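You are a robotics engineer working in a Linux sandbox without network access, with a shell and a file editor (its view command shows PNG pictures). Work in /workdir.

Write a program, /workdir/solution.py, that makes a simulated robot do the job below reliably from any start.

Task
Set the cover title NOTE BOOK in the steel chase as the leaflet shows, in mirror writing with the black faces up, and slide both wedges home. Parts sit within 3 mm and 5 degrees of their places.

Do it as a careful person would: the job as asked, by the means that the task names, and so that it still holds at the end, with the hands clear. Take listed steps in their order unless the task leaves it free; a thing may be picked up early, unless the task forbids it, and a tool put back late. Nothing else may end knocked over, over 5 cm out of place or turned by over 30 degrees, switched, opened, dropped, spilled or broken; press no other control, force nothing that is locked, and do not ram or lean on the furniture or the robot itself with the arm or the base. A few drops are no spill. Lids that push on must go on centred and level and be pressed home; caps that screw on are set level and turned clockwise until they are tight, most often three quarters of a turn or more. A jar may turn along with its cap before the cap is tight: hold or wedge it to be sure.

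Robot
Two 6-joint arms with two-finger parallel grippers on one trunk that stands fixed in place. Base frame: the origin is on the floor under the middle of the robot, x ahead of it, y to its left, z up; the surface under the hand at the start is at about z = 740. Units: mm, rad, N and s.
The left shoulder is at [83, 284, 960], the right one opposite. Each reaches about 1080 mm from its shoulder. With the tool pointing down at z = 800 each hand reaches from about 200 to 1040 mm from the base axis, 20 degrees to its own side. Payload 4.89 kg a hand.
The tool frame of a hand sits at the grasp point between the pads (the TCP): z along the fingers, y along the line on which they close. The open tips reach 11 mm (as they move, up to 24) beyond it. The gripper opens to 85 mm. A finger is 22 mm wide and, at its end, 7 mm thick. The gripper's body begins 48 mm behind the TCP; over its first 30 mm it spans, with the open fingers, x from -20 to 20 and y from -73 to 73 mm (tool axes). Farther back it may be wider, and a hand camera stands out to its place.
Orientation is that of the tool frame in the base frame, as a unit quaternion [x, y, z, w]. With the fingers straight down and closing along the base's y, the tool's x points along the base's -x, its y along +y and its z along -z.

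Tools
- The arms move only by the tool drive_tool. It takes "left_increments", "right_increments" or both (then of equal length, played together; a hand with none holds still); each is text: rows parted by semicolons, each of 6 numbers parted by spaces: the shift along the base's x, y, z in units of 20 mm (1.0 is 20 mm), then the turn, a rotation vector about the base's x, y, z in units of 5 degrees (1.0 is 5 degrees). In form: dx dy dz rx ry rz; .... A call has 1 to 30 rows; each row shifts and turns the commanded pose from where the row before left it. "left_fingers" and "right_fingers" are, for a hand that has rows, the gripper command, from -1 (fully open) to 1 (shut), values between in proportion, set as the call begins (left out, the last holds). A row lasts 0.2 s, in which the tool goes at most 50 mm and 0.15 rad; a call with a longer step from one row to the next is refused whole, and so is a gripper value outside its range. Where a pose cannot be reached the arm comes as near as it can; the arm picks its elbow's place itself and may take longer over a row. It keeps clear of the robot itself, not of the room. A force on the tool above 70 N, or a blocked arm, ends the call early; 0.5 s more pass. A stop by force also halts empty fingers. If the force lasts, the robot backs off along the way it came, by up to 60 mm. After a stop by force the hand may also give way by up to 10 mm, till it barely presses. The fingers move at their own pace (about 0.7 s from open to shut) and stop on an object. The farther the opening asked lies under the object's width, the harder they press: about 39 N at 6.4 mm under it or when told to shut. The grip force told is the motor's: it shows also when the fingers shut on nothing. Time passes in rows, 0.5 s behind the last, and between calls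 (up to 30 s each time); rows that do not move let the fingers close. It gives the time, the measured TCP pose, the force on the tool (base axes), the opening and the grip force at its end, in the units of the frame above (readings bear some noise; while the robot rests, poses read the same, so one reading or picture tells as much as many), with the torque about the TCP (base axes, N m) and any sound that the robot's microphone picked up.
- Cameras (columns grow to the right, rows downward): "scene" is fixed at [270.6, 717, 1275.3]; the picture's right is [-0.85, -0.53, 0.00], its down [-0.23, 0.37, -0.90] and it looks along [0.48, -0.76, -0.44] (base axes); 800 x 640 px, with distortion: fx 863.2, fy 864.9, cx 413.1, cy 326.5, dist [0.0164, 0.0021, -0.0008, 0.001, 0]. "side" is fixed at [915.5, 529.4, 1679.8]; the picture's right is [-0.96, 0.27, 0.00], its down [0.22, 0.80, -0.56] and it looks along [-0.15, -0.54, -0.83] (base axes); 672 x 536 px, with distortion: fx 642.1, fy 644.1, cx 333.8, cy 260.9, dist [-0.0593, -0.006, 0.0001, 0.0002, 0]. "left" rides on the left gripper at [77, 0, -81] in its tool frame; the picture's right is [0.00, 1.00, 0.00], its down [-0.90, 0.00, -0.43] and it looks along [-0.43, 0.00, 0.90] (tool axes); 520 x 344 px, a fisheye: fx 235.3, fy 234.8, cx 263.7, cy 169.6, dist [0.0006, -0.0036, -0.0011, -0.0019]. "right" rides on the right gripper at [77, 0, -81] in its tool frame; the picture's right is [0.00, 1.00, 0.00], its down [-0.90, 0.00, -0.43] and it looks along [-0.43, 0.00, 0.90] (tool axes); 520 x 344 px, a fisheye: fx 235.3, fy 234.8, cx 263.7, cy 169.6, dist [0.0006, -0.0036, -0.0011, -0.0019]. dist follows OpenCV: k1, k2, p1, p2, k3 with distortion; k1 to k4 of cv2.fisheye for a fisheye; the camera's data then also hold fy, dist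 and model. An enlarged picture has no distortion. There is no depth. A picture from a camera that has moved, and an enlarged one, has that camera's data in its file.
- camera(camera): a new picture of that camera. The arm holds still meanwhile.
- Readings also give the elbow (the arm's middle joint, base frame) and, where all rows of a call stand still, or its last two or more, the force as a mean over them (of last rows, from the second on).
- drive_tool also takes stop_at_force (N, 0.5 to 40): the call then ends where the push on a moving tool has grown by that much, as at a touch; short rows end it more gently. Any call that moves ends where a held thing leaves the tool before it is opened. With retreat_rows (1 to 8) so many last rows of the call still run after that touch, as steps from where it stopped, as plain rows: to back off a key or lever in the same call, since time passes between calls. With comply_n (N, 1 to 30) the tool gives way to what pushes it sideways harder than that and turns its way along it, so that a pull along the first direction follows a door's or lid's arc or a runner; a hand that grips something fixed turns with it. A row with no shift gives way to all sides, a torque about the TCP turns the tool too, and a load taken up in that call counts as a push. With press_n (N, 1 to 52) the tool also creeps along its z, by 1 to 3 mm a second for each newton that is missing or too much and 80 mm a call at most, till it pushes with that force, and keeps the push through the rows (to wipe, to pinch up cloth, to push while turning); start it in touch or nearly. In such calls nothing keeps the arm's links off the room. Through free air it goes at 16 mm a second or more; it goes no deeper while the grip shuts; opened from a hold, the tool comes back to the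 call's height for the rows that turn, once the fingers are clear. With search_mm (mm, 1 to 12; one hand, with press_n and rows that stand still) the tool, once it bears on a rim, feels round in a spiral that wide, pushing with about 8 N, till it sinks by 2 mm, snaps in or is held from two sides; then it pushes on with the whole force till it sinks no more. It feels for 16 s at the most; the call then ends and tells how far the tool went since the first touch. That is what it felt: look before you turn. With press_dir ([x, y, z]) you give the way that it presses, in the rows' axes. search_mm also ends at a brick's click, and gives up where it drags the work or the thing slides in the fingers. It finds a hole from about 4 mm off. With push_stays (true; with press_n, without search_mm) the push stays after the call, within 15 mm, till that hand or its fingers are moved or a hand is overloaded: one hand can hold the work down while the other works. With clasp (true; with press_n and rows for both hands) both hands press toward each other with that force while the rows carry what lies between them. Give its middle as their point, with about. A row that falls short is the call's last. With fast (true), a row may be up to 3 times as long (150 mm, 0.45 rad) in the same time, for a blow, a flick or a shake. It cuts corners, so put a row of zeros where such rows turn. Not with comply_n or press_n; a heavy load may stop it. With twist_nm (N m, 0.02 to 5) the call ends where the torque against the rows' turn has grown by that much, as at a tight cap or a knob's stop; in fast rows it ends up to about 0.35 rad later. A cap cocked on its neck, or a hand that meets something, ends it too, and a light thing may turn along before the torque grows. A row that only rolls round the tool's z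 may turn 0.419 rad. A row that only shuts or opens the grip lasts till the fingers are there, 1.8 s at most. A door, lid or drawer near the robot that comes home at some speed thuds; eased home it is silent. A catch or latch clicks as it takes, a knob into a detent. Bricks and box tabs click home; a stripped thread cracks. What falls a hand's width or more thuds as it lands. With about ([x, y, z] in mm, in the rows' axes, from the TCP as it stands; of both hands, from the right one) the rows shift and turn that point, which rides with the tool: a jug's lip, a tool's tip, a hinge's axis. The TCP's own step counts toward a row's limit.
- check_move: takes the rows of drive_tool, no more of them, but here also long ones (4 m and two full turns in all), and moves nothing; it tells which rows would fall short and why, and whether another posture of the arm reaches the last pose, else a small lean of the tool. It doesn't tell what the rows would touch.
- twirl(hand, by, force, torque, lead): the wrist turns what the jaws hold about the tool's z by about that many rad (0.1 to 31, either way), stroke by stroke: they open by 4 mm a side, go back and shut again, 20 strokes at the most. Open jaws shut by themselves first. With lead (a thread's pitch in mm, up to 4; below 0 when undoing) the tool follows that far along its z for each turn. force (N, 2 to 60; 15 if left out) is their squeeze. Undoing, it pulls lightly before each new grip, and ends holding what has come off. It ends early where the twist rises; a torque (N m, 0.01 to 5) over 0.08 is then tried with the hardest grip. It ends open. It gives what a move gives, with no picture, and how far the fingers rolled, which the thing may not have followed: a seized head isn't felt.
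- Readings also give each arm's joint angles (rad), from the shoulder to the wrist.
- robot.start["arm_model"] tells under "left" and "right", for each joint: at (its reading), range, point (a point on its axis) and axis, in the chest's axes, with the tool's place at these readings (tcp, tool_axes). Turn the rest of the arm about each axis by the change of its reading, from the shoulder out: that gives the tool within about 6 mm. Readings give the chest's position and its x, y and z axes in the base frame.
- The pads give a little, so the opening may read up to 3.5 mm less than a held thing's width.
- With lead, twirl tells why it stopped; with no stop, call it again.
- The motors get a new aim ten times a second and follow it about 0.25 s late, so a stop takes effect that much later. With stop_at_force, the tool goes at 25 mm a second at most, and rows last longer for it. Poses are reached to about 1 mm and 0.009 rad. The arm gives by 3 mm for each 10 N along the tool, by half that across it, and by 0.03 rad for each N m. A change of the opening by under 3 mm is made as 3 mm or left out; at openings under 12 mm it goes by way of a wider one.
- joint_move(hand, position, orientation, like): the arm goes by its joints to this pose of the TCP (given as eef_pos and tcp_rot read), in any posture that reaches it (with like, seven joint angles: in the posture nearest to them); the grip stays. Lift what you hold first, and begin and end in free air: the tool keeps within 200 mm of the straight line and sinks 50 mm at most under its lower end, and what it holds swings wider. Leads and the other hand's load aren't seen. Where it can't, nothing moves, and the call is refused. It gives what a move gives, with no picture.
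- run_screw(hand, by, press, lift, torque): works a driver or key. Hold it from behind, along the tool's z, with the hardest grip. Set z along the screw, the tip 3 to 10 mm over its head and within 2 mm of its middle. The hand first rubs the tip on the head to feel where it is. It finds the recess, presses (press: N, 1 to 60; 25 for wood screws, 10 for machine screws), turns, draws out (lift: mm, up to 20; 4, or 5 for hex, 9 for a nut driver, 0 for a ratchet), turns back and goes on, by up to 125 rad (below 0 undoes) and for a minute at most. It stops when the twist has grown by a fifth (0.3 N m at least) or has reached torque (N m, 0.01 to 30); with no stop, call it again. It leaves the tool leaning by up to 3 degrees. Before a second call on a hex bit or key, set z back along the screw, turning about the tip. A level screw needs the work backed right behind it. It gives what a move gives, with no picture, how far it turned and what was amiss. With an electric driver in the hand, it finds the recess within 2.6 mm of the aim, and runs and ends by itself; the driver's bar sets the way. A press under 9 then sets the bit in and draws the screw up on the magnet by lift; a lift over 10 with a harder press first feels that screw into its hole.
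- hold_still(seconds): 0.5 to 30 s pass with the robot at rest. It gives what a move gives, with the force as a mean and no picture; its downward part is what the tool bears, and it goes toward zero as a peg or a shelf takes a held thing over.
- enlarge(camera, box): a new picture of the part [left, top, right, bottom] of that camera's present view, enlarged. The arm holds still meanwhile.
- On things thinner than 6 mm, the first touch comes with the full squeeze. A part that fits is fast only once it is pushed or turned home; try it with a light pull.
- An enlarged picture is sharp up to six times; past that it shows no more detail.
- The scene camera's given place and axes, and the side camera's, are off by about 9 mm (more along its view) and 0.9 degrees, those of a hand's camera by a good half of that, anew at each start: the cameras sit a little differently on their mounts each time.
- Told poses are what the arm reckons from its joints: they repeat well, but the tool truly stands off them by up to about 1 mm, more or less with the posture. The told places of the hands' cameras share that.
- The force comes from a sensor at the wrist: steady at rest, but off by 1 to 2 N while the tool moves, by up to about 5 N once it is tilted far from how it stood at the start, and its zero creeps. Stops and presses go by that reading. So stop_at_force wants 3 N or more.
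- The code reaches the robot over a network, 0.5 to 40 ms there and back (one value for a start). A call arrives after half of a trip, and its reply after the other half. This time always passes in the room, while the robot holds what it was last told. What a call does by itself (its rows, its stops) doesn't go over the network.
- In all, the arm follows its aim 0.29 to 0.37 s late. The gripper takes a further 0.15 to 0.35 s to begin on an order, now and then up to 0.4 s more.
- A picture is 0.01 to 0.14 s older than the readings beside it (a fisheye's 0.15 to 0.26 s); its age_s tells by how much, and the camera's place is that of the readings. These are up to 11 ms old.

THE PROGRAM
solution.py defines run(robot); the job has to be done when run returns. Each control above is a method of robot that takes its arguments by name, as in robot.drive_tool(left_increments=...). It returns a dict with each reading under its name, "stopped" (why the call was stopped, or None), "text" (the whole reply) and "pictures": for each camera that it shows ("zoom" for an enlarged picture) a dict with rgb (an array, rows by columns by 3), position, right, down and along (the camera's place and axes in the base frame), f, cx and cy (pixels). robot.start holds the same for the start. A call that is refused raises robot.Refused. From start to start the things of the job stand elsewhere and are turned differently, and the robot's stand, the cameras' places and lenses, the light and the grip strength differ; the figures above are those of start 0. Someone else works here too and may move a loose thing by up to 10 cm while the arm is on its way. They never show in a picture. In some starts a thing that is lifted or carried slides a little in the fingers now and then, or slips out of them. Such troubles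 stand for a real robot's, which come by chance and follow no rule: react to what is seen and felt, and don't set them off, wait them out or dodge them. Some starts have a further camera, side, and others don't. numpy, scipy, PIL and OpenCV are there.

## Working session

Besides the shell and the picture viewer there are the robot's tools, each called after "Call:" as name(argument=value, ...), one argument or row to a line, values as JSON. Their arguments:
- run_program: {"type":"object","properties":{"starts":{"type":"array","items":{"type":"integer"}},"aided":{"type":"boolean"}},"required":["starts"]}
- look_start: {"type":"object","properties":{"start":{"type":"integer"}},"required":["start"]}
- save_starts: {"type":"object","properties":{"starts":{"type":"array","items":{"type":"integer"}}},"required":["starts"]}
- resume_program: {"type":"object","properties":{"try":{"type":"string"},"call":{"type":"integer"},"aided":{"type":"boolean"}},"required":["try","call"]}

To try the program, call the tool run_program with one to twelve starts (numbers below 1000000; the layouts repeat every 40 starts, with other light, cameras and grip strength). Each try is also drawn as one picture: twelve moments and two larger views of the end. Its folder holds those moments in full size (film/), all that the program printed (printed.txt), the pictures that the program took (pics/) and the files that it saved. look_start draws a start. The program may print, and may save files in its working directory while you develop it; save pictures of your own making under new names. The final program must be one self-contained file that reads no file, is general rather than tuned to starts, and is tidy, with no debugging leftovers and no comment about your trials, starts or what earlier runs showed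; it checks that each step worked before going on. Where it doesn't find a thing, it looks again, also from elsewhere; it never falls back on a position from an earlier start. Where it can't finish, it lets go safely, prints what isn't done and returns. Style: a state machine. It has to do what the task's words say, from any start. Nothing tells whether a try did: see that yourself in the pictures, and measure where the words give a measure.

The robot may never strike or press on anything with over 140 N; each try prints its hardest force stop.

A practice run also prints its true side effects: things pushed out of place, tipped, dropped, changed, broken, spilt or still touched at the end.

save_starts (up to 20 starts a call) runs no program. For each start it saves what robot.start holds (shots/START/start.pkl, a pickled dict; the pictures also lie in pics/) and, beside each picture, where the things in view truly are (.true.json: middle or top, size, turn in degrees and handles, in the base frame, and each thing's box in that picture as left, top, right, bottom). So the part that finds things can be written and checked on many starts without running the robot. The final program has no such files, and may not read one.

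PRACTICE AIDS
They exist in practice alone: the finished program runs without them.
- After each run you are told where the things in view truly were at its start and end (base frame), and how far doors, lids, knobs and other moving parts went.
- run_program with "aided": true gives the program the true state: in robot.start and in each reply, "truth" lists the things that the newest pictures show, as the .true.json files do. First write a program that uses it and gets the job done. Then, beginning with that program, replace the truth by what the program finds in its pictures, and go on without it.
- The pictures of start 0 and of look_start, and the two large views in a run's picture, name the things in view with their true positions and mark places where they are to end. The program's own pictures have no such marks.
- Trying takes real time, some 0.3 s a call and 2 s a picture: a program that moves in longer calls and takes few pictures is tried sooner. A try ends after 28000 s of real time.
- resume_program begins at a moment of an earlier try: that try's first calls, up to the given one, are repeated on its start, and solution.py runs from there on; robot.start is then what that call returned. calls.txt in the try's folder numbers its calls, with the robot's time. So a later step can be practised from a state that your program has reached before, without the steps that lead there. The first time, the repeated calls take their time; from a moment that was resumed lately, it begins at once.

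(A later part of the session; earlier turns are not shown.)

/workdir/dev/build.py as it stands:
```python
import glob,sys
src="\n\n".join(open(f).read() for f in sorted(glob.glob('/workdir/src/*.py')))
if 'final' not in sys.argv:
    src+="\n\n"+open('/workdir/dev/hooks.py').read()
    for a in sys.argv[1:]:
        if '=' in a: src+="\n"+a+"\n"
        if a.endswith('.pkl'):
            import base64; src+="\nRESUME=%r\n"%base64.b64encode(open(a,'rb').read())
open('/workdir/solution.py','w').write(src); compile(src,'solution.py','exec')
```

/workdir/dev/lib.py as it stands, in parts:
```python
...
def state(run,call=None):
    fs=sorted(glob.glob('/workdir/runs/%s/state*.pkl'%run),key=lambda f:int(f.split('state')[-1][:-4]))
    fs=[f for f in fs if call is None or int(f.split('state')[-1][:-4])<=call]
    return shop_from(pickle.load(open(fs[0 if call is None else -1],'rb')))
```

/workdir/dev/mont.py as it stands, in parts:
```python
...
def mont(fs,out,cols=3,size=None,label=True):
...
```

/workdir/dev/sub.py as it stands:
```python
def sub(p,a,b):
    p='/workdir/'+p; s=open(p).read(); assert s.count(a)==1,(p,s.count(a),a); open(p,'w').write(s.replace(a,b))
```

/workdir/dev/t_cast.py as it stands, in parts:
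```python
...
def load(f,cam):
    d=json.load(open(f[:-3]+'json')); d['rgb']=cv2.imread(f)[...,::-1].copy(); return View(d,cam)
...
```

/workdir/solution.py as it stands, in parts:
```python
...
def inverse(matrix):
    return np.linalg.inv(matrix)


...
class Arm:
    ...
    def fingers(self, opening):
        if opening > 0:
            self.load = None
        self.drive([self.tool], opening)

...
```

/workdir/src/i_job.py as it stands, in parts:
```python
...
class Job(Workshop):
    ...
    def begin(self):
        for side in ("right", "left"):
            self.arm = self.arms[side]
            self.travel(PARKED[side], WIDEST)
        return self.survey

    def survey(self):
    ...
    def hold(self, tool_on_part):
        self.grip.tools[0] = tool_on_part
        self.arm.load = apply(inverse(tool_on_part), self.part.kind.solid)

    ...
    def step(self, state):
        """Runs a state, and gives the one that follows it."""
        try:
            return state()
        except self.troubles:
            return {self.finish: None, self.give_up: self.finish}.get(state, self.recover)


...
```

```bash
cd /workdir; cmp solution.py dev/final_022.py && echo same; cat dev/mont.py; ls runs/022_start1501 runs/022_start1501/film; ls runs/022_start1501/pics | tail -4; tail -5 runs/022_start1501/calls.txt | cut -c1-200; cat > dev/lastpics.py <<'EOF'
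import sys,glob
sys.path.insert(0,'/workdir/dev')
from mont import mont
from PIL import Image
ims=[]
for r in sorted(glob.glob('/workdir/runs/%s_start*'%sys.argv[1])):
    f=sorted(glob.glob(r+'/pics/*_zoom.png'),key=lambda f:int(f.split('/')[-1].split('_')[0]))[-1]
    print(f); ims.append(Image.open(f).convert('RGB'))
mont(ims,'/tmp/a.png',3,520)
EOF
python3 dev/lastpics.py 022
```

```text
same
import sys
from PIL import Image, ImageDraw
def mont(fs,out,cols=3,size=None,label=True):
    ims=[Image.open(f).convert('RGB') if isinstance(f,str) else f for f in fs]
    if size: ims=[im.resize((size,int(im.height*size/im.width)),Image.LANCZOS) for im in ims]
    w=max(i.width for i in ims);h=max(i.height for i in ims)
    rows=(len(ims)+cols-1)//cols
    W=Image.new('RGB',(w*cols,h*rows))
    for i,im in enumerate(ims):
        W.paste(im,((i%cols)*w,(i//cols)*h))
        if label and isinstance(fs[i],str): ImageDraw.Draw(W).text(((i%cols)*w+3,(i//cols)*h+3),fs[i][-34:],fill=(255,255,0))
    W.save(out)
if __name__=='__main__':
    mont(sys.argv[4:],sys.argv[1],int(sys.argv[2]),int(sys.argv[3]) or None)
runs/022_start1501:
calls.txt
film
film.png
pics
printed.txt
solution.py

runs/022_start1501/film:
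00_0s.png
01_41s.png
02_84s.png
03_120s.png
04_177s.png
05_252s.png
06_360s.png
07_500s.png
08_696s.png
09_819s.png
10_961s.png
11_1094s.png
572_zoom.json
572_zoom.png
578_zoom.json
578_zoom.png
521 1086.9 s drive_tool
522 1088.6 s drive_tool
523 1090.3 s drive_tool
524 1090.4 s enlarge
525 1094.3 s drive_tool
/workdir/runs/022_start1501/pics/578_zoom.png
/workdir/runs/022_start1542/pics/652_zoom.png
/workdir/runs/022_start1583/pics/650_zoom.png
/workdir/runs/022_start1624/pics/582_zoom.png
/workdir/runs/022_start1665/pics/655_zoom.png
/workdir/runs/022_start1706/pics/651_zoom.png
```

View /tmp/a.png

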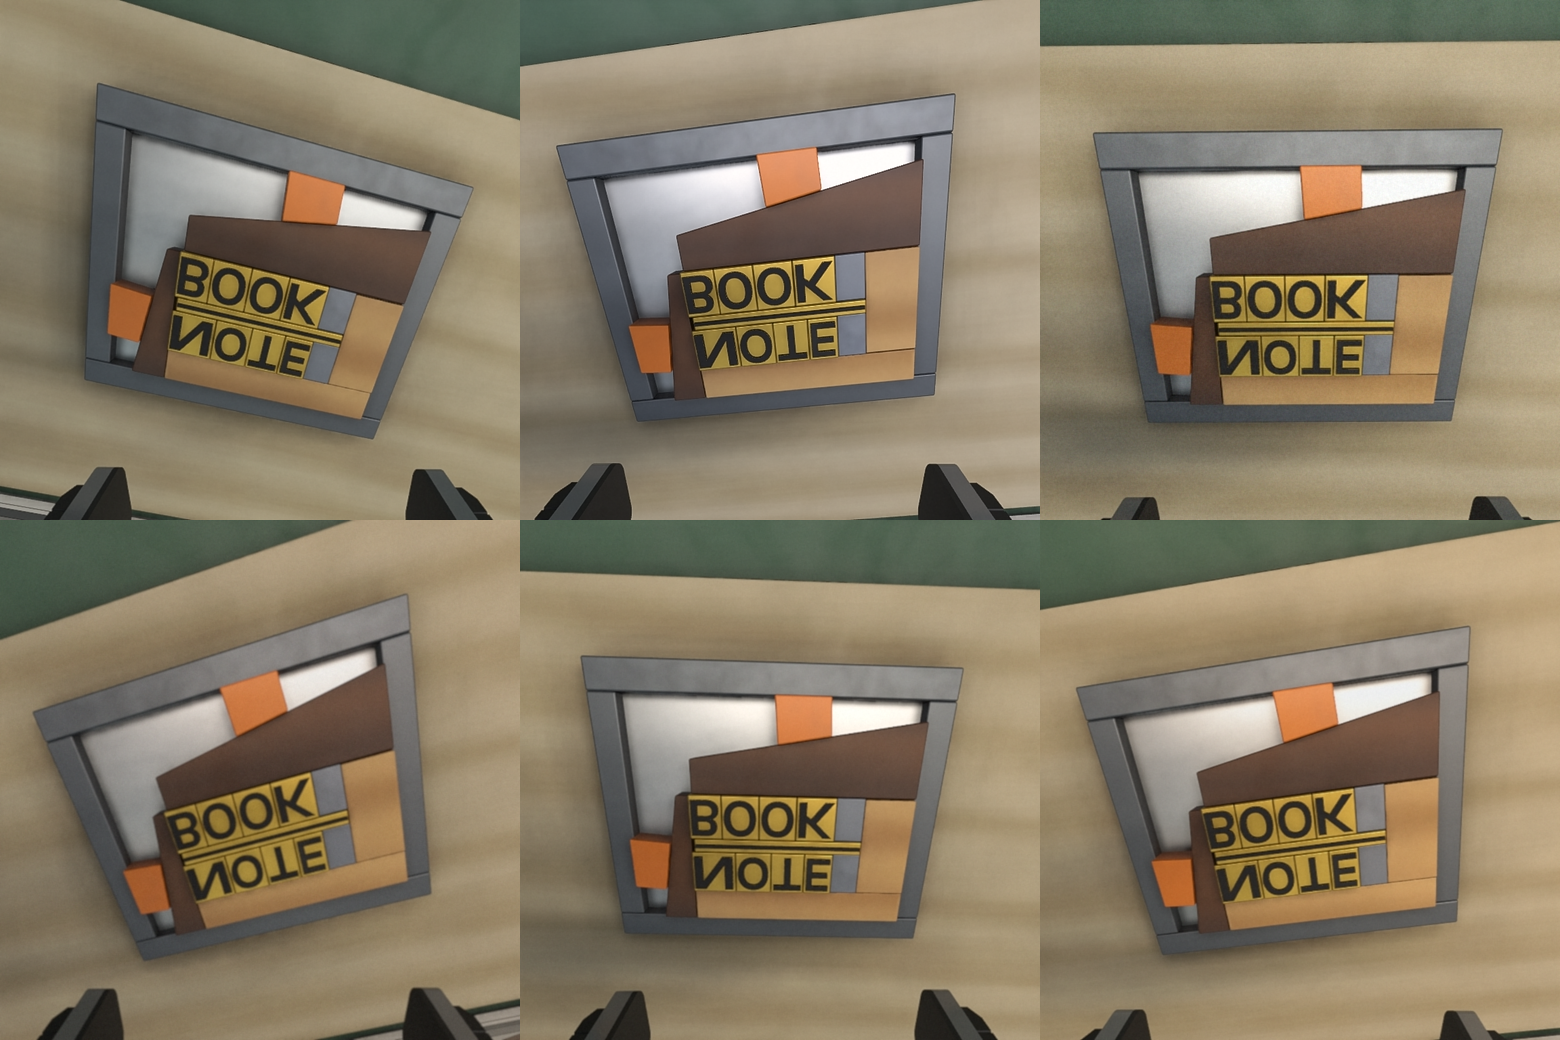

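View /workdir/runs/022_start1665/film.png

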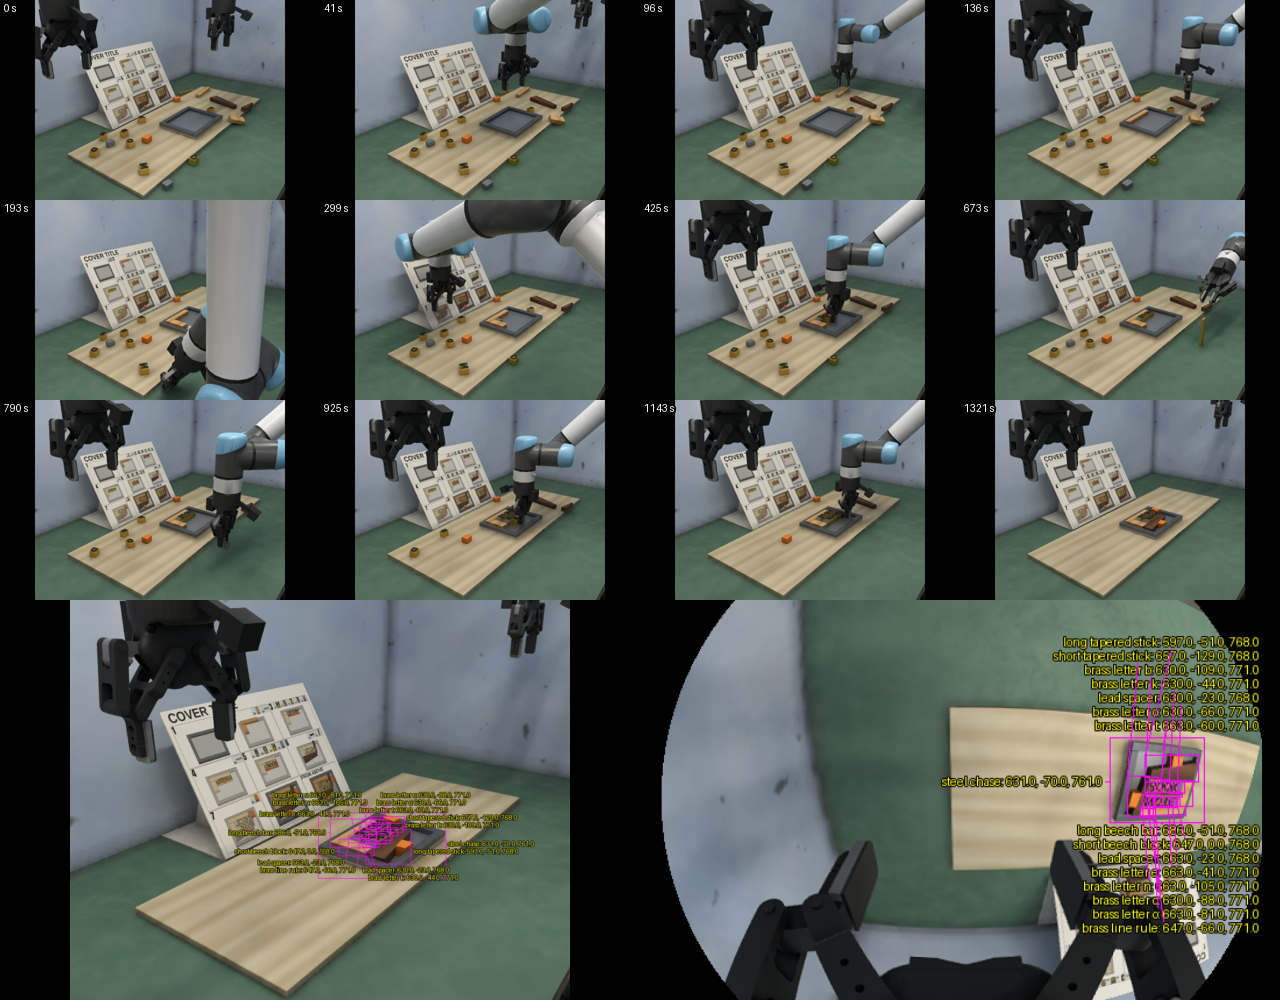

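Call:
run_program(
  starts=[1747,1788,1829,1870,1912,1953],
)

```text
start 1747: the program ran to its end; ended at 1215 s after 592 calls; force stops 0; side effects: none; picture: runs/023_start1747/film.png
truly, at the start (base frame, mm): steel chase middle [631.0, -170.0, 761.0], turned -90.0 degrees; long beech bar middle [820.0, -459.0, 761.0], turned 32.0 degrees; short beech block middle [488.0, -245.0, 755.0], turned -4.0 degrees; lead spacer middle [472.0, 131.0, 749.0], turned 133.0 degrees; brass letter e middle [766.0, 190.0, 764.0], turned -164.0 degrees; brass letter t middle [640.0, 199.0, 764.0], turned 45.0 degrees; brass letter o middle [701.0, 199.0, 764.0], turned -82.0 degrees; brass letter n middle [473.0, -9.0, 752.0], turned -46.0 degrees; lead spacer middle [631.0, 49.0, 761.0], turned 148.0 degrees; brass letter k middle [787.0, -51.0, 764.0], turned 115.0 degrees; brass letter o middle [771.0, 122.0, 764.0], turned 129.0 degrees; brass letter o middle [485.0, 177.0, 751.0], turned 169.0 degrees; brass letter b middle [634.0, 122.0, 764.0], turned 98.0 degrees; brass line rule middle [721.0, -410.0, 764.0], turned -90.0 degrees; short tapered stick middle [509.0, -413.0, 761.0], turned 134.0 degrees; long tapered stick middle [661.0, -410.0, 761.0], turned -90.0 degrees
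truly, at the end (base frame, mm): steel chase middle [631.0, -170.0, 761.0], turned -90.0 degrees; long beech bar middle [686.0, -151.0, 768.0], turned -90.0 degrees; short beech block middle [647.0, -100.0, 768.0], turned 90.0 degrees; lead spacer middle [630.0, -123.0, 768.0], turned 90.0 degrees; brass letter e middle [664.0, -141.0, 771.0], turned -90.0 degrees; brass letter t middle [664.0, -160.0, 771.0], turned -90.0 degrees; brass letter o middle [630.0, -166.0, 771.0], turned -90.0 degrees; brass letter n middle [664.0, -205.0, 771.0], turned -90.0 degrees; lead spacer middle [664.0, -123.0, 768.0], turned -90.0 degrees; brass letter k middle [630.0, -144.0, 771.0], turned -90.0 degrees; brass letter o middle [664.0, -181.0, 771.0], turned 90.0 degrees; brass letter o middle [630.0, -188.0, 771.0], turned 90.0 degrees; brass letter b middle [630.0, -209.0, 771.0], turned -90.0 degrees; brass line rule middle [647.0, -166.0, 771.0], turned 90.0 degrees; short tapered stick middle [657.0, -229.0, 768.0], turned -90.0 degrees; long tapered stick middle [597.0, -151.0, 768.0], turned -90.0 degrees
The forme is set and locked.

start 1788: the program ran to its end; ended at 1248 s after 597 calls; force stops 0; side effects: none; picture: runs/023_start1788/film.png
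truly, at the start (base frame, mm): steel chase middle [780.0, -236.0, 761.0], turned -177.0 degrees; long beech bar middle [971.0, -526.0, 761.0], turned 107.0 degrees; short beech block middle [623.0, -272.0, 749.0], turned -120.0 degrees; lead spacer middle [667.0, 17.0, 761.0], turned -167.0 degrees; brass letter e middle [917.0, 114.0, 764.0], turned 118.0 degrees; brass letter t middle [797.0, -14.0, 764.0], turned -60.0 degrees; brass letter o middle [854.0, 158.0, 764.0], turned 2.0 degrees; brass letter n middle [644.0, 85.0, 757.0], turned -33.0 degrees; lead spacer middle [772.0, 173.0, 761.0], turned 101.0 degrees; brass letter k middle [951.0, -199.0, 764.0], turned -126.0 degrees; brass letter o middle [781.0, 56.0, 764.0], turned 173.0 degrees; brass letter o middle [639.0, -113.0, 751.0], turned 21.0 degrees; brass letter b middle [804.0, -90.0, 764.0], turned -157.0 degrees; brass line rule middle [808.0, -351.0, 764.0], turned 179.0 degrees; short tapered stick middle [668.0, -537.0, 761.0], turned -45.0 degrees; long tapered stick middle [807.0, -577.0, 761.0], turned -66.0 degrees
truly, at the end (base frame, mm): steel chase middle [780.0, -236.0, 761.0], turned -177.0 degrees; long beech bar middle [801.0, -290.0, 768.0], turned -177.0 degrees; short beech block middle [851.0, -248.0, 768.0], turned 3.0 degrees; lead spacer middle [828.0, -266.0, 768.0], turned -177.0 degrees; brass letter e middle [811.0, -267.0, 771.0], turned -177.0 degrees; brass letter t middle [792.0, -268.0, 771.0], turned -177.0 degrees; brass letter o middle [762.0, -236.0, 771.0], turned 3.0 degrees; brass letter n middle [747.0, -270.0, 771.0], turned -177.0 degrees; lead spacer middle [827.0, -233.0, 768.0], turned 3.0 degrees; brass letter k middle [806.0, -234.0, 771.0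], turned -177.0 degrees; brass letter o middle [771.0, -269.0, 771.0], turned 3.0 degrees; brass letter o middle [784.0, -235.0, 771.0], turned 3.0 degrees; brass letter b middle [741.0, -237.0, 771.0], turned -177.0 degrees; brass line rule middle [785.0, -251.0, 771.0], turned -177.0 degrees; short tapered stick middle [723.0, -265.0, 768.0], turned -177.0 degrees; long tapered stick middle [798.0, -201.0, 768.0], turned -177.0 degrees
The forme is set and locked.

start 1829: the program ran to its end; ended at 1086 s after 543 calls; force stops 0; side effects: none; picture: runs/023_start1829/film.png
truly, at the start (base frame, mm): steel chase middle [681.0, -220.0, 761.0], turned -90.0 degrees; long beech bar middle [865.0, -497.0, 761.0], turned -171.0 degrees; short beech block middle [536.0, -490.0, 755.0], turned -153.0 degrees; lead spacer middle [582.0, 59.0, 761.0], turned -86.0 degrees; brass letter e middle [786.0, 145.0, 764.0], turned -17.0 degrees; brass letter t middle [696.0, 146.0, 764.0], turned 162.0 degrees; brass letter o middle [810.0, 89.0, 764.0], turned 143.0 degrees; brass letter n middle [535.0, -76.0, 752.0], turned -53.0 degrees; lead spacer middle [707.0, -27.0, 761.0], turned -5.0 degrees; brass letter k middle [868.0, -91.0, 764.0], turned 82.0 degrees; brass letter o middle [743.0, 106.0, 764.0], turned -123.0 degrees; brass letter o middle [588.0, 117.0, 764.0], turned -91.0 degrees; brass letter b middle [791.0, 31.0, 764.0], turned 116.0 degrees; brass line rule middle [771.0, -460.0, 764.0], turned -90.0 degrees; short tapered stick middle [531.0, -205.0, 744.0], turned -79.0 degrees; long tapered stick middle [685.0, -553.0, 761.0], turned -159.0 degrees
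truly, at the end (base frame, mm): steel chase middle [681.0, -220.0, 761.0], turned -90.0 degrees; long beech bar middle [736.0, -201.0, 768.0], turned 90.0 degrees; short beech block middle [697.0, -150.0, 768.0], turned 90.0 degrees; lead spacer middle [680.0, -173.0, 768.0], turned 90.0 degrees; brass letter e middle [714.0, -190.0, 771.0], turned -90.0 degrees; brass letter t middle [713.0, -209.0, 771.0], turned -90.0 degrees; brass letter o middle [680.0, -216.0, 771.0], turned 90.0 degrees; brass letter n middle [713.0, -255.0, 771.0], turned -90.0 degrees; lead spacer middle [714.0, -173.0, 768.0], turned 90.0 degrees; brass letter k middle [680.0, -193.0, 771.0], turned -90.0 degrees; brass letter o middle [713.0, -231.0, 771.0], turned -90.0 degrees; brass letter o middle [680.0, -238.0, 771.0], turned -90.0 degrees; brass letter b middle [680.0, -259.0, 771.0], turned -90.0 degrees; brass line rule middle [697.0, -216.0, 771.0], turned -90.0 degrees; short tapered stick middle [707.0, -279.0, 768.0], turned -90.0 degrees; long tapered stick middle [647.0, -201.0, 768.0], turned -90.0 degrees
The forme is set and locked.

start 1870: the program ran to its end; ended at 1323 s after 652 calls; force stops 0; side effects: none; picture: runs/023_start1870/film.png
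truly, at the start (base frame, mm): steel chase middle [681.0, -120.0, 761.0], turned -90.0 degrees; long beech bar middle [866.0, -378.0, 761.0], turned -89.0 degrees; short beech block middle [592.0, -278.0, 761.0], turned 38.0 degrees; lead spacer middle [562.0, -94.0, 761.0], turned -42.0 degrees; brass letter e middle [692.0, 116.0, 764.0], turned 129.0 degrees; brass letter t middle [717.0, 39.0, 764.0], turned -153.0 degrees; brass letter o middle [796.0, 195.0, 764.0], turned 44.0 degrees; brass letter n middle [571.0, 15.0, 764.0], turned 179.0 degrees; lead spacer middle [766.0, 249.0, 761.0], turned 38.0 degrees; brass letter k middle [839.0, 15.0, 764.0], turned 8.0 degrees; brass letter o middle [671.0, 275.0, 764.0], turned -21.0 degrees; brass letter o middle [610.0, 228.0, 764.0], turned -33.0 degrees; brass letter b middle [688.0, 196.0, 764.0], turned -92.0 degrees; brass line rule middle [768.0, -410.0, 764.0], turned 86.0 degrees; short tapered stick middle [637.0, -448.0, 761.0], turned -7.0 degrees; long tapered stick middle [710.0, -360.0, 761.0], turned -90.0 degrees
truly, at the end (base frame, mm): steel chase middle [681.0, -120.0, 761.0], turned -90.0 degrees; long beech bar middle [736.0, -101.0, 768.0], turned -90.0 degrees; short beech block middle [697.0, -50.0, 768.0], turned 90.0 degrees; lead spacer middle [714.0, -73.0, 768.0], turned -90.0 degrees; brass letter e middle [714.0, -90.0, 771.0], turned -90.0 degrees; brass letter t middle [714.0, -109.0, 771.0], turned -90.0 degrees; brass letter o middle [714.0, -131.0, 771.0], turned -90.0 degrees; brass letter n middle [714.0, -155.0, 771.0], turned 90.0 degrees; lead spacer middle [680.0, -73.0, 768.0], turned -90.0 degrees; brass letter k middle [680.0, -93.0, 771.0], turned -90.0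 degrees; brass letter o middle [680.0, -138.0, 771.0], turned -90.0 degrees; brass letter o middle [680.0, -116.0, 771.0], turned 90.0 degrees; brass letter b middle [680.0, -159.0, 771.0], turned -90.0 degrees; brass line rule middle [697.0, -116.0, 771.0], turned 90.0 degrees; short tapered stick middle [707.0, -179.0, 768.0], turned -90.0 degrees; long tapered stick middle [647.0, -101.0, 768.0], turned -90.0 degrees
The forme is set and locked.

start 1912: the program ran to its end; ended at 1225 s after 602 calls; force stops 0; side effects: none; picture: runs/023_start1912/film.png
truly, at the start (base frame, mm): steel chase middle [731.0, -220.0, 761.0], turned -90.0 degrees; long beech bar middle [844.0, -557.0, 761.0], turned -177.0 degrees; short beech block middle [585.0, -446.0, 756.0], turned -56.0 degrees; lead spacer middle [632.0, 61.0, 761.0], turned -120.0 degrees; brass letter e middle [717.0, 20.0, 764.0], turned -175.0 degrees; brass letter t middle [815.0, 172.0, 764.0], turned -11.0 degrees; brass letter o middle [885.0, 131.0, 764.0], turned -30.0 degrees; brass letter n middle [583.0, -52.0, 753.0], turned 99.0 degrees; lead spacer middle [850.0, 67.0, 761.0], turned -168.0 degrees; brass letter k middle [794.0, -41.0, 764.0], turned 75.0 degrees; brass letter o middle [922.0, 84.0, 764.0], turned 126.0 degrees; brass letter o middle [574.0, -213.0, 752.0], turned 88.0 degrees; brass letter b middle [741.0, -77.0, 764.0], turned 148.0 degrees; brass line rule middle [830.0, -482.0, 764.0], turned 112.0 degrees; short tapered stick middle [571.0, -264.0, 750.0], turned -128.0 degrees; long tapered stick middle [761.0, -460.0, 761.0], turned -90.0 degrees
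truly, at the end (base frame, mm): steel chase middle [731.0, -220.0, 761.0], turned -90.0 degrees; long beech bar middle [786.0, -201.0, 768.0], turned 90.0 degrees; short beech block middle [747.0, -150.0, 768.0], turned -90.0 degrees; lead spacer middle [764.0, -173.0, 768.0], turned 90.0 degrees; brass letter e middle [764.0, -191.0, 771.0], turned -90.0 degrees; brass letter t middle [764.0, -210.0, 771.0], turned -90.0 degrees; brass letter o middle [730.0, -238.0, 771.0], turned 90.0 degrees; brass letter n middle [764.0, -255.0, 771.0], turned -90.0 degrees; lead spacer middle [730.0, -173.0, 768.0], turned 90.0 degrees; brass letter k middle [730.0, -194.0, 771.0], turned -90.0 degrees; brass letter o middle [730.0, -216.0, 771.0], turned -90.0 degrees; brass letter o middle [764.0, -231.0, 771.0], turned -90.0 degrees; brass letter b middle [730.0, -259.0, 771.0], turned -90.0 degrees; brass line rule middle [747.0, -215.0, 771.0], turned 90.0 degrees; short tapered stick middle [757.0, -279.0, 768.0], turned -90.0 degrees; long tapered stick middle [697.0, -201.0, 768.0], turned -90.0 degrees
The forme is set and locked.

start 1953: the program ran to its end; ended at 1344 s after 639 calls; force stops 0; side effects: none; picture: runs/023_start1953/film.png
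truly, at the start (base frame, mm): steel chase middle [781.0, -270.0, 761.0], turned -90.0 degrees; long beech bar middle [987.0, -561.0, 760.0], turned 51.0 degrees; short beech block middle [704.0, -507.0, 761.0], turned -177.0 degrees; lead spacer middle [641.0, 25.0, 748.0], turned -161.0 degrees; brass letter e middle [866.0, 105.0, 764.0], turned 79.0 degrees; brass letter t middle [803.0, 62.0, 764.0], turned 38.0 degrees; brass letter o middle [897.0, 61.0, 764.0], turned 47.0 degrees; brass letter n middle [633.0, -268.0, 753.0], turned -21.0 degrees; lead spacer middle [888.0, -43.0, 761.0], turned -43.0 degrees; brass letter k middle [904.0, -380.0, 764.0], turned -106.0 degrees; brass letter o middle [820.0, -24.0, 764.0], turned 85.0 degrees; brass letter o middle [670.0, -418.0, 764.0], turned 11.0 degrees; brass letter b middle [932.0, -34.0, 764.0], turned 104.0 degrees; brass line rule middle [871.0, -510.0, 764.0], turned -90.0 degrees; short tapered stick middle [666.0, -588.0, 761.0], turned -50.0 degrees; long tapered stick middle [771.0, -569.0, 761.0], turned -98.0 degrees
truly, at the end (base frame, mm): steel chase middle [781.0, -269.0, 761.0], turned -90.0 degrees; long beech bar middle [836.0, -251.0, 768.0], turned 90.0 degrees; short beech block middle [797.0, -199.0, 768.0], turned 90.0 degrees; lead spacer middle [780.0, -223.0, 768.0], turned -90.0 degrees; brass letter e middle [814.0, -240.0, 771.0], turned -90.0 degrees; brass letter t middle [814.0, -259.0, 771.0], turned -90.0 degrees; brass letter o middle [780.0, -288.0, 771.0], turned 90.0 degrees; brass letter n middle [814.0, -305.0, 771.0], turned 90.0 degrees; lead spacer middle [814.0, -223.0, 768.0], turned 90.0 degrees; brass letter k middle [780.0, -243.0, 771.0], turned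 -90.0 degrees; brass letter o middle [780.0, -266.0, 771.0], turned 90.0 degrees; brass letter o middle [814.0, -280.0, 771.0], turned -90.0 degrees; brass letter b middle [780.0, -309.0, 771.0], turned -90.0 degrees; brass line rule middle [797.0, -266.0, 771.0], turned -90.0 degrees; short tapered stick middle [807.0, -329.0, 768.0], turned -90.0 degrees; long tapered stick middle [747.0, -250.0, 768.0], turned -90.0 degrees
The forme is set and locked.
```

```bash
cd /workdir; ls shots | wc -l; python3 dev/lastpics.py 023
```

```text
40
/workdir/runs/023_start1747/pics/649_zoom.png
/workdir/runs/023_start1788/pics/654_zoom.png
/workdir/runs/023_start1829/pics/599_zoom.png
/workdir/runs/023_start1870/pics/709_zoom.png
/workdir/runs/023_start1912/pics/659_zoom.png
/workdir/runs/023_start1953/pics/698_zoom.png
```

View /tmp/a.png

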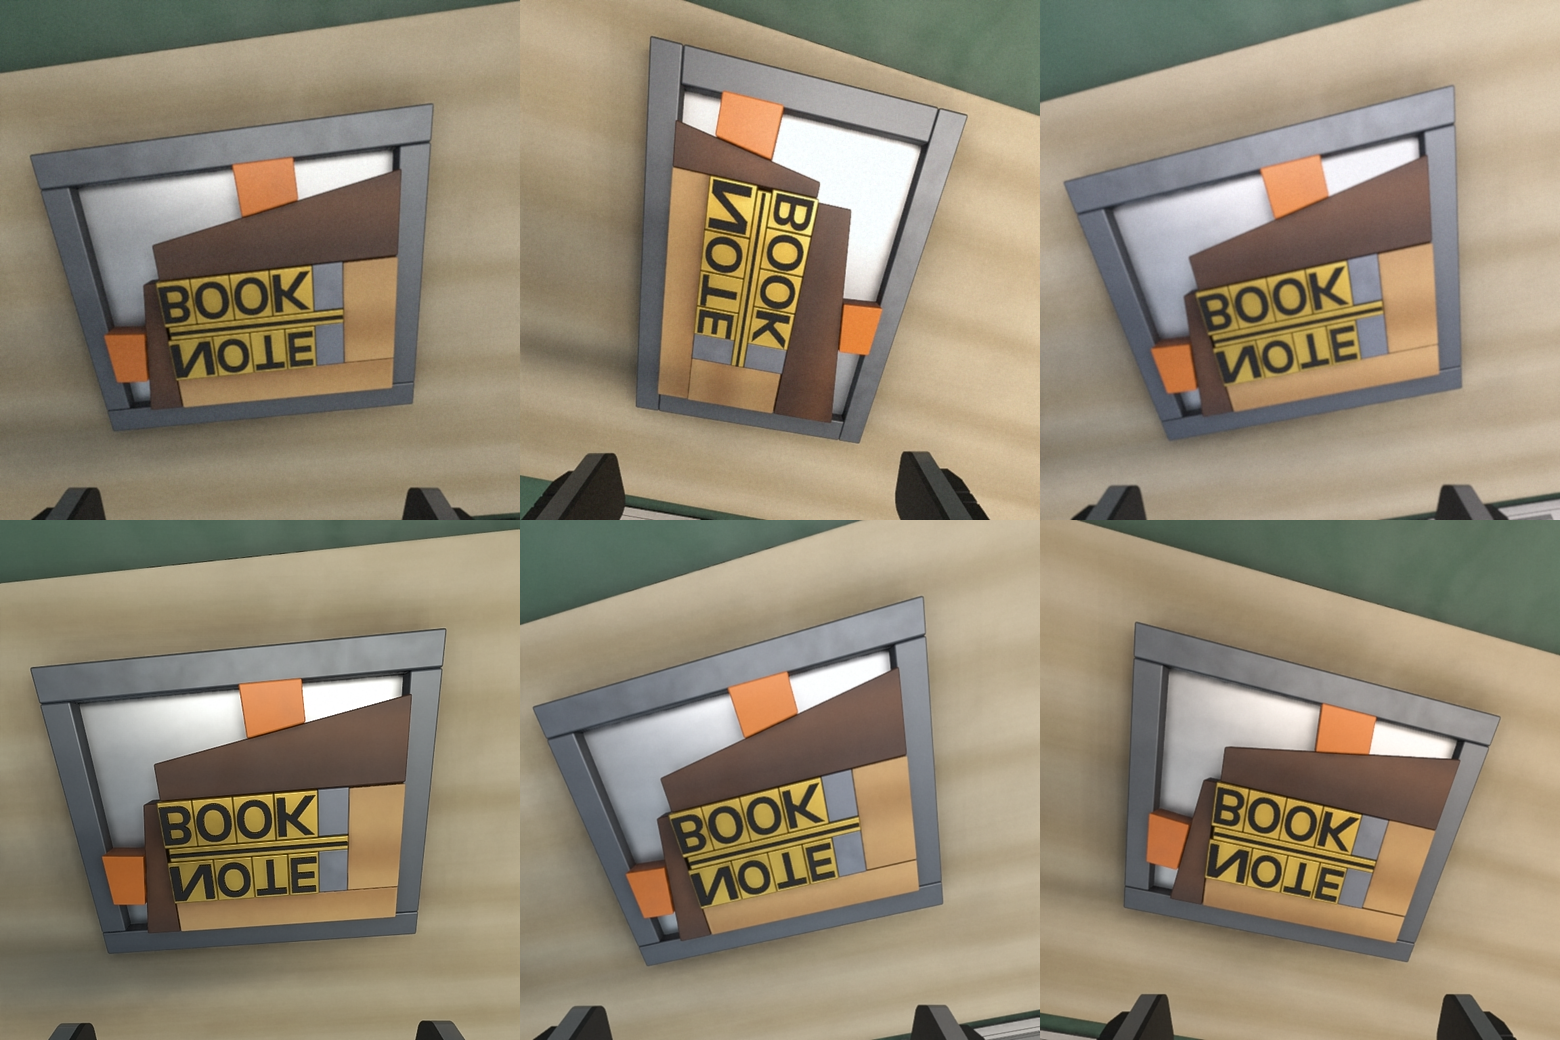

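```bash
cd /workdir; ls shots/0 shots/0/pics; python3 - <<'EOF'
import json,glob
for s in range(40):
    c=None
    for f in glob.glob('/workdir/shots/%d/**/*.true.json'%s,recursive=True):
        d=json.load(open(f))
        T=d if isinstance(d,list) else d.get('things',d)
        for t in T:
            if 'chase' in t['name']: c=t
    if c and abs(c['yaw']+90)>1: print(s,{k:v for k,v in c.items() if k!='box'})
EOF
```

```text
shots/0:
pics
start.pkl

shots/0/pics:
000_left.json
000_left.png
000_left.true.json
000_right.json
000_right.png
000_right.true.json
000_scene.json
000_scene.png
000_scene.true.json
000_side.json
000_side.png
000_side.true.json
0 {'name': 'steel chase', 'centre': [745.0, -159.0, 761.0], 'size': [202.0, 162.0, 19.0], 'yaw': 76.0, 'tilt': 0, 'foot_top_z': [752.0, 771.0]}
1 {'name': 'steel chase', 'centre': [730.0, -263.0, 761.0], 'size': [202.0, 162.0, 19.0], 'yaw': -88.0, 'tilt': 0, 'foot_top_z': [752.0, 771.0]}
5 {'name': 'steel chase', 'centre': [666.0, -250.0, 761.0], 'size': [202.0, 162.0, 19.0], 'yaw': 180.0, 'tilt': 0, 'foot_top_z': [752.0, 771.0]}
7 {'name': 'steel chase', 'centre': [715.0, -55.0, 761.0], 'size': [202.0, 162.0, 19.0], 'yaw': 87.0, 'tilt': 0, 'foot_top_z': [752.0, 771.0]}
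12 {'name': 'steel chase', 'centre': [677.0, -289.0, 761.0], 'size': [202.0, 162.0, 19.0], 'yaw': -19.0, 'tilt': 0, 'foot_top_z': [752.0, 771.0]}
28 {'name': 'steel chase', 'centre': [780.0, -236.0, 761.0], 'size': [202.0, 162.0, 19.0], 'yaw': -177.0, 'tilt': 0, 'foot_top_z': [752.0, 771.0]}
31 {'name': 'steel chase', 'centre': [616.0, -301.0, 761.0], 'size': [202.0, 162.0, 19.0], 'yaw': 176.0, 'tilt': 0, 'foot_top_z': [752.0, 771.0]}
```

```bash
cd /workdir; python3 - <<'EOF'
import sys; sys.path.insert(0,'dev')
from sub import sub
sub('src/i_job.py','''        except self.troubles:
            return {''','''        except self.troubles as trouble:
            print(f"Trouble in step {state.__name__}: {trouble}")
            return {''')
sub('src/i_job.py','''        arm = self.arm
        self.hold(inverse(place) @ arm.tool)
''','''        arm = self.arm
        print(f"The {self.part.kind.name} has slid in the fingers.")
        self.hold(inverse(place) @ arm.tool)
''')
EOF
python3 dev/build.py final; diff solution.py dev/final_022.py; cp solution.py dev/final_024.py
```

```text
1949d1948
<         print(f"The {self.part.kind.name} has slid in the fingers.")
2109,2110c2108
<         except self.troubles as trouble:
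<             print(f"Trouble in step {state.__name__}: {trouble}")
---
>         except self.troubles:
```

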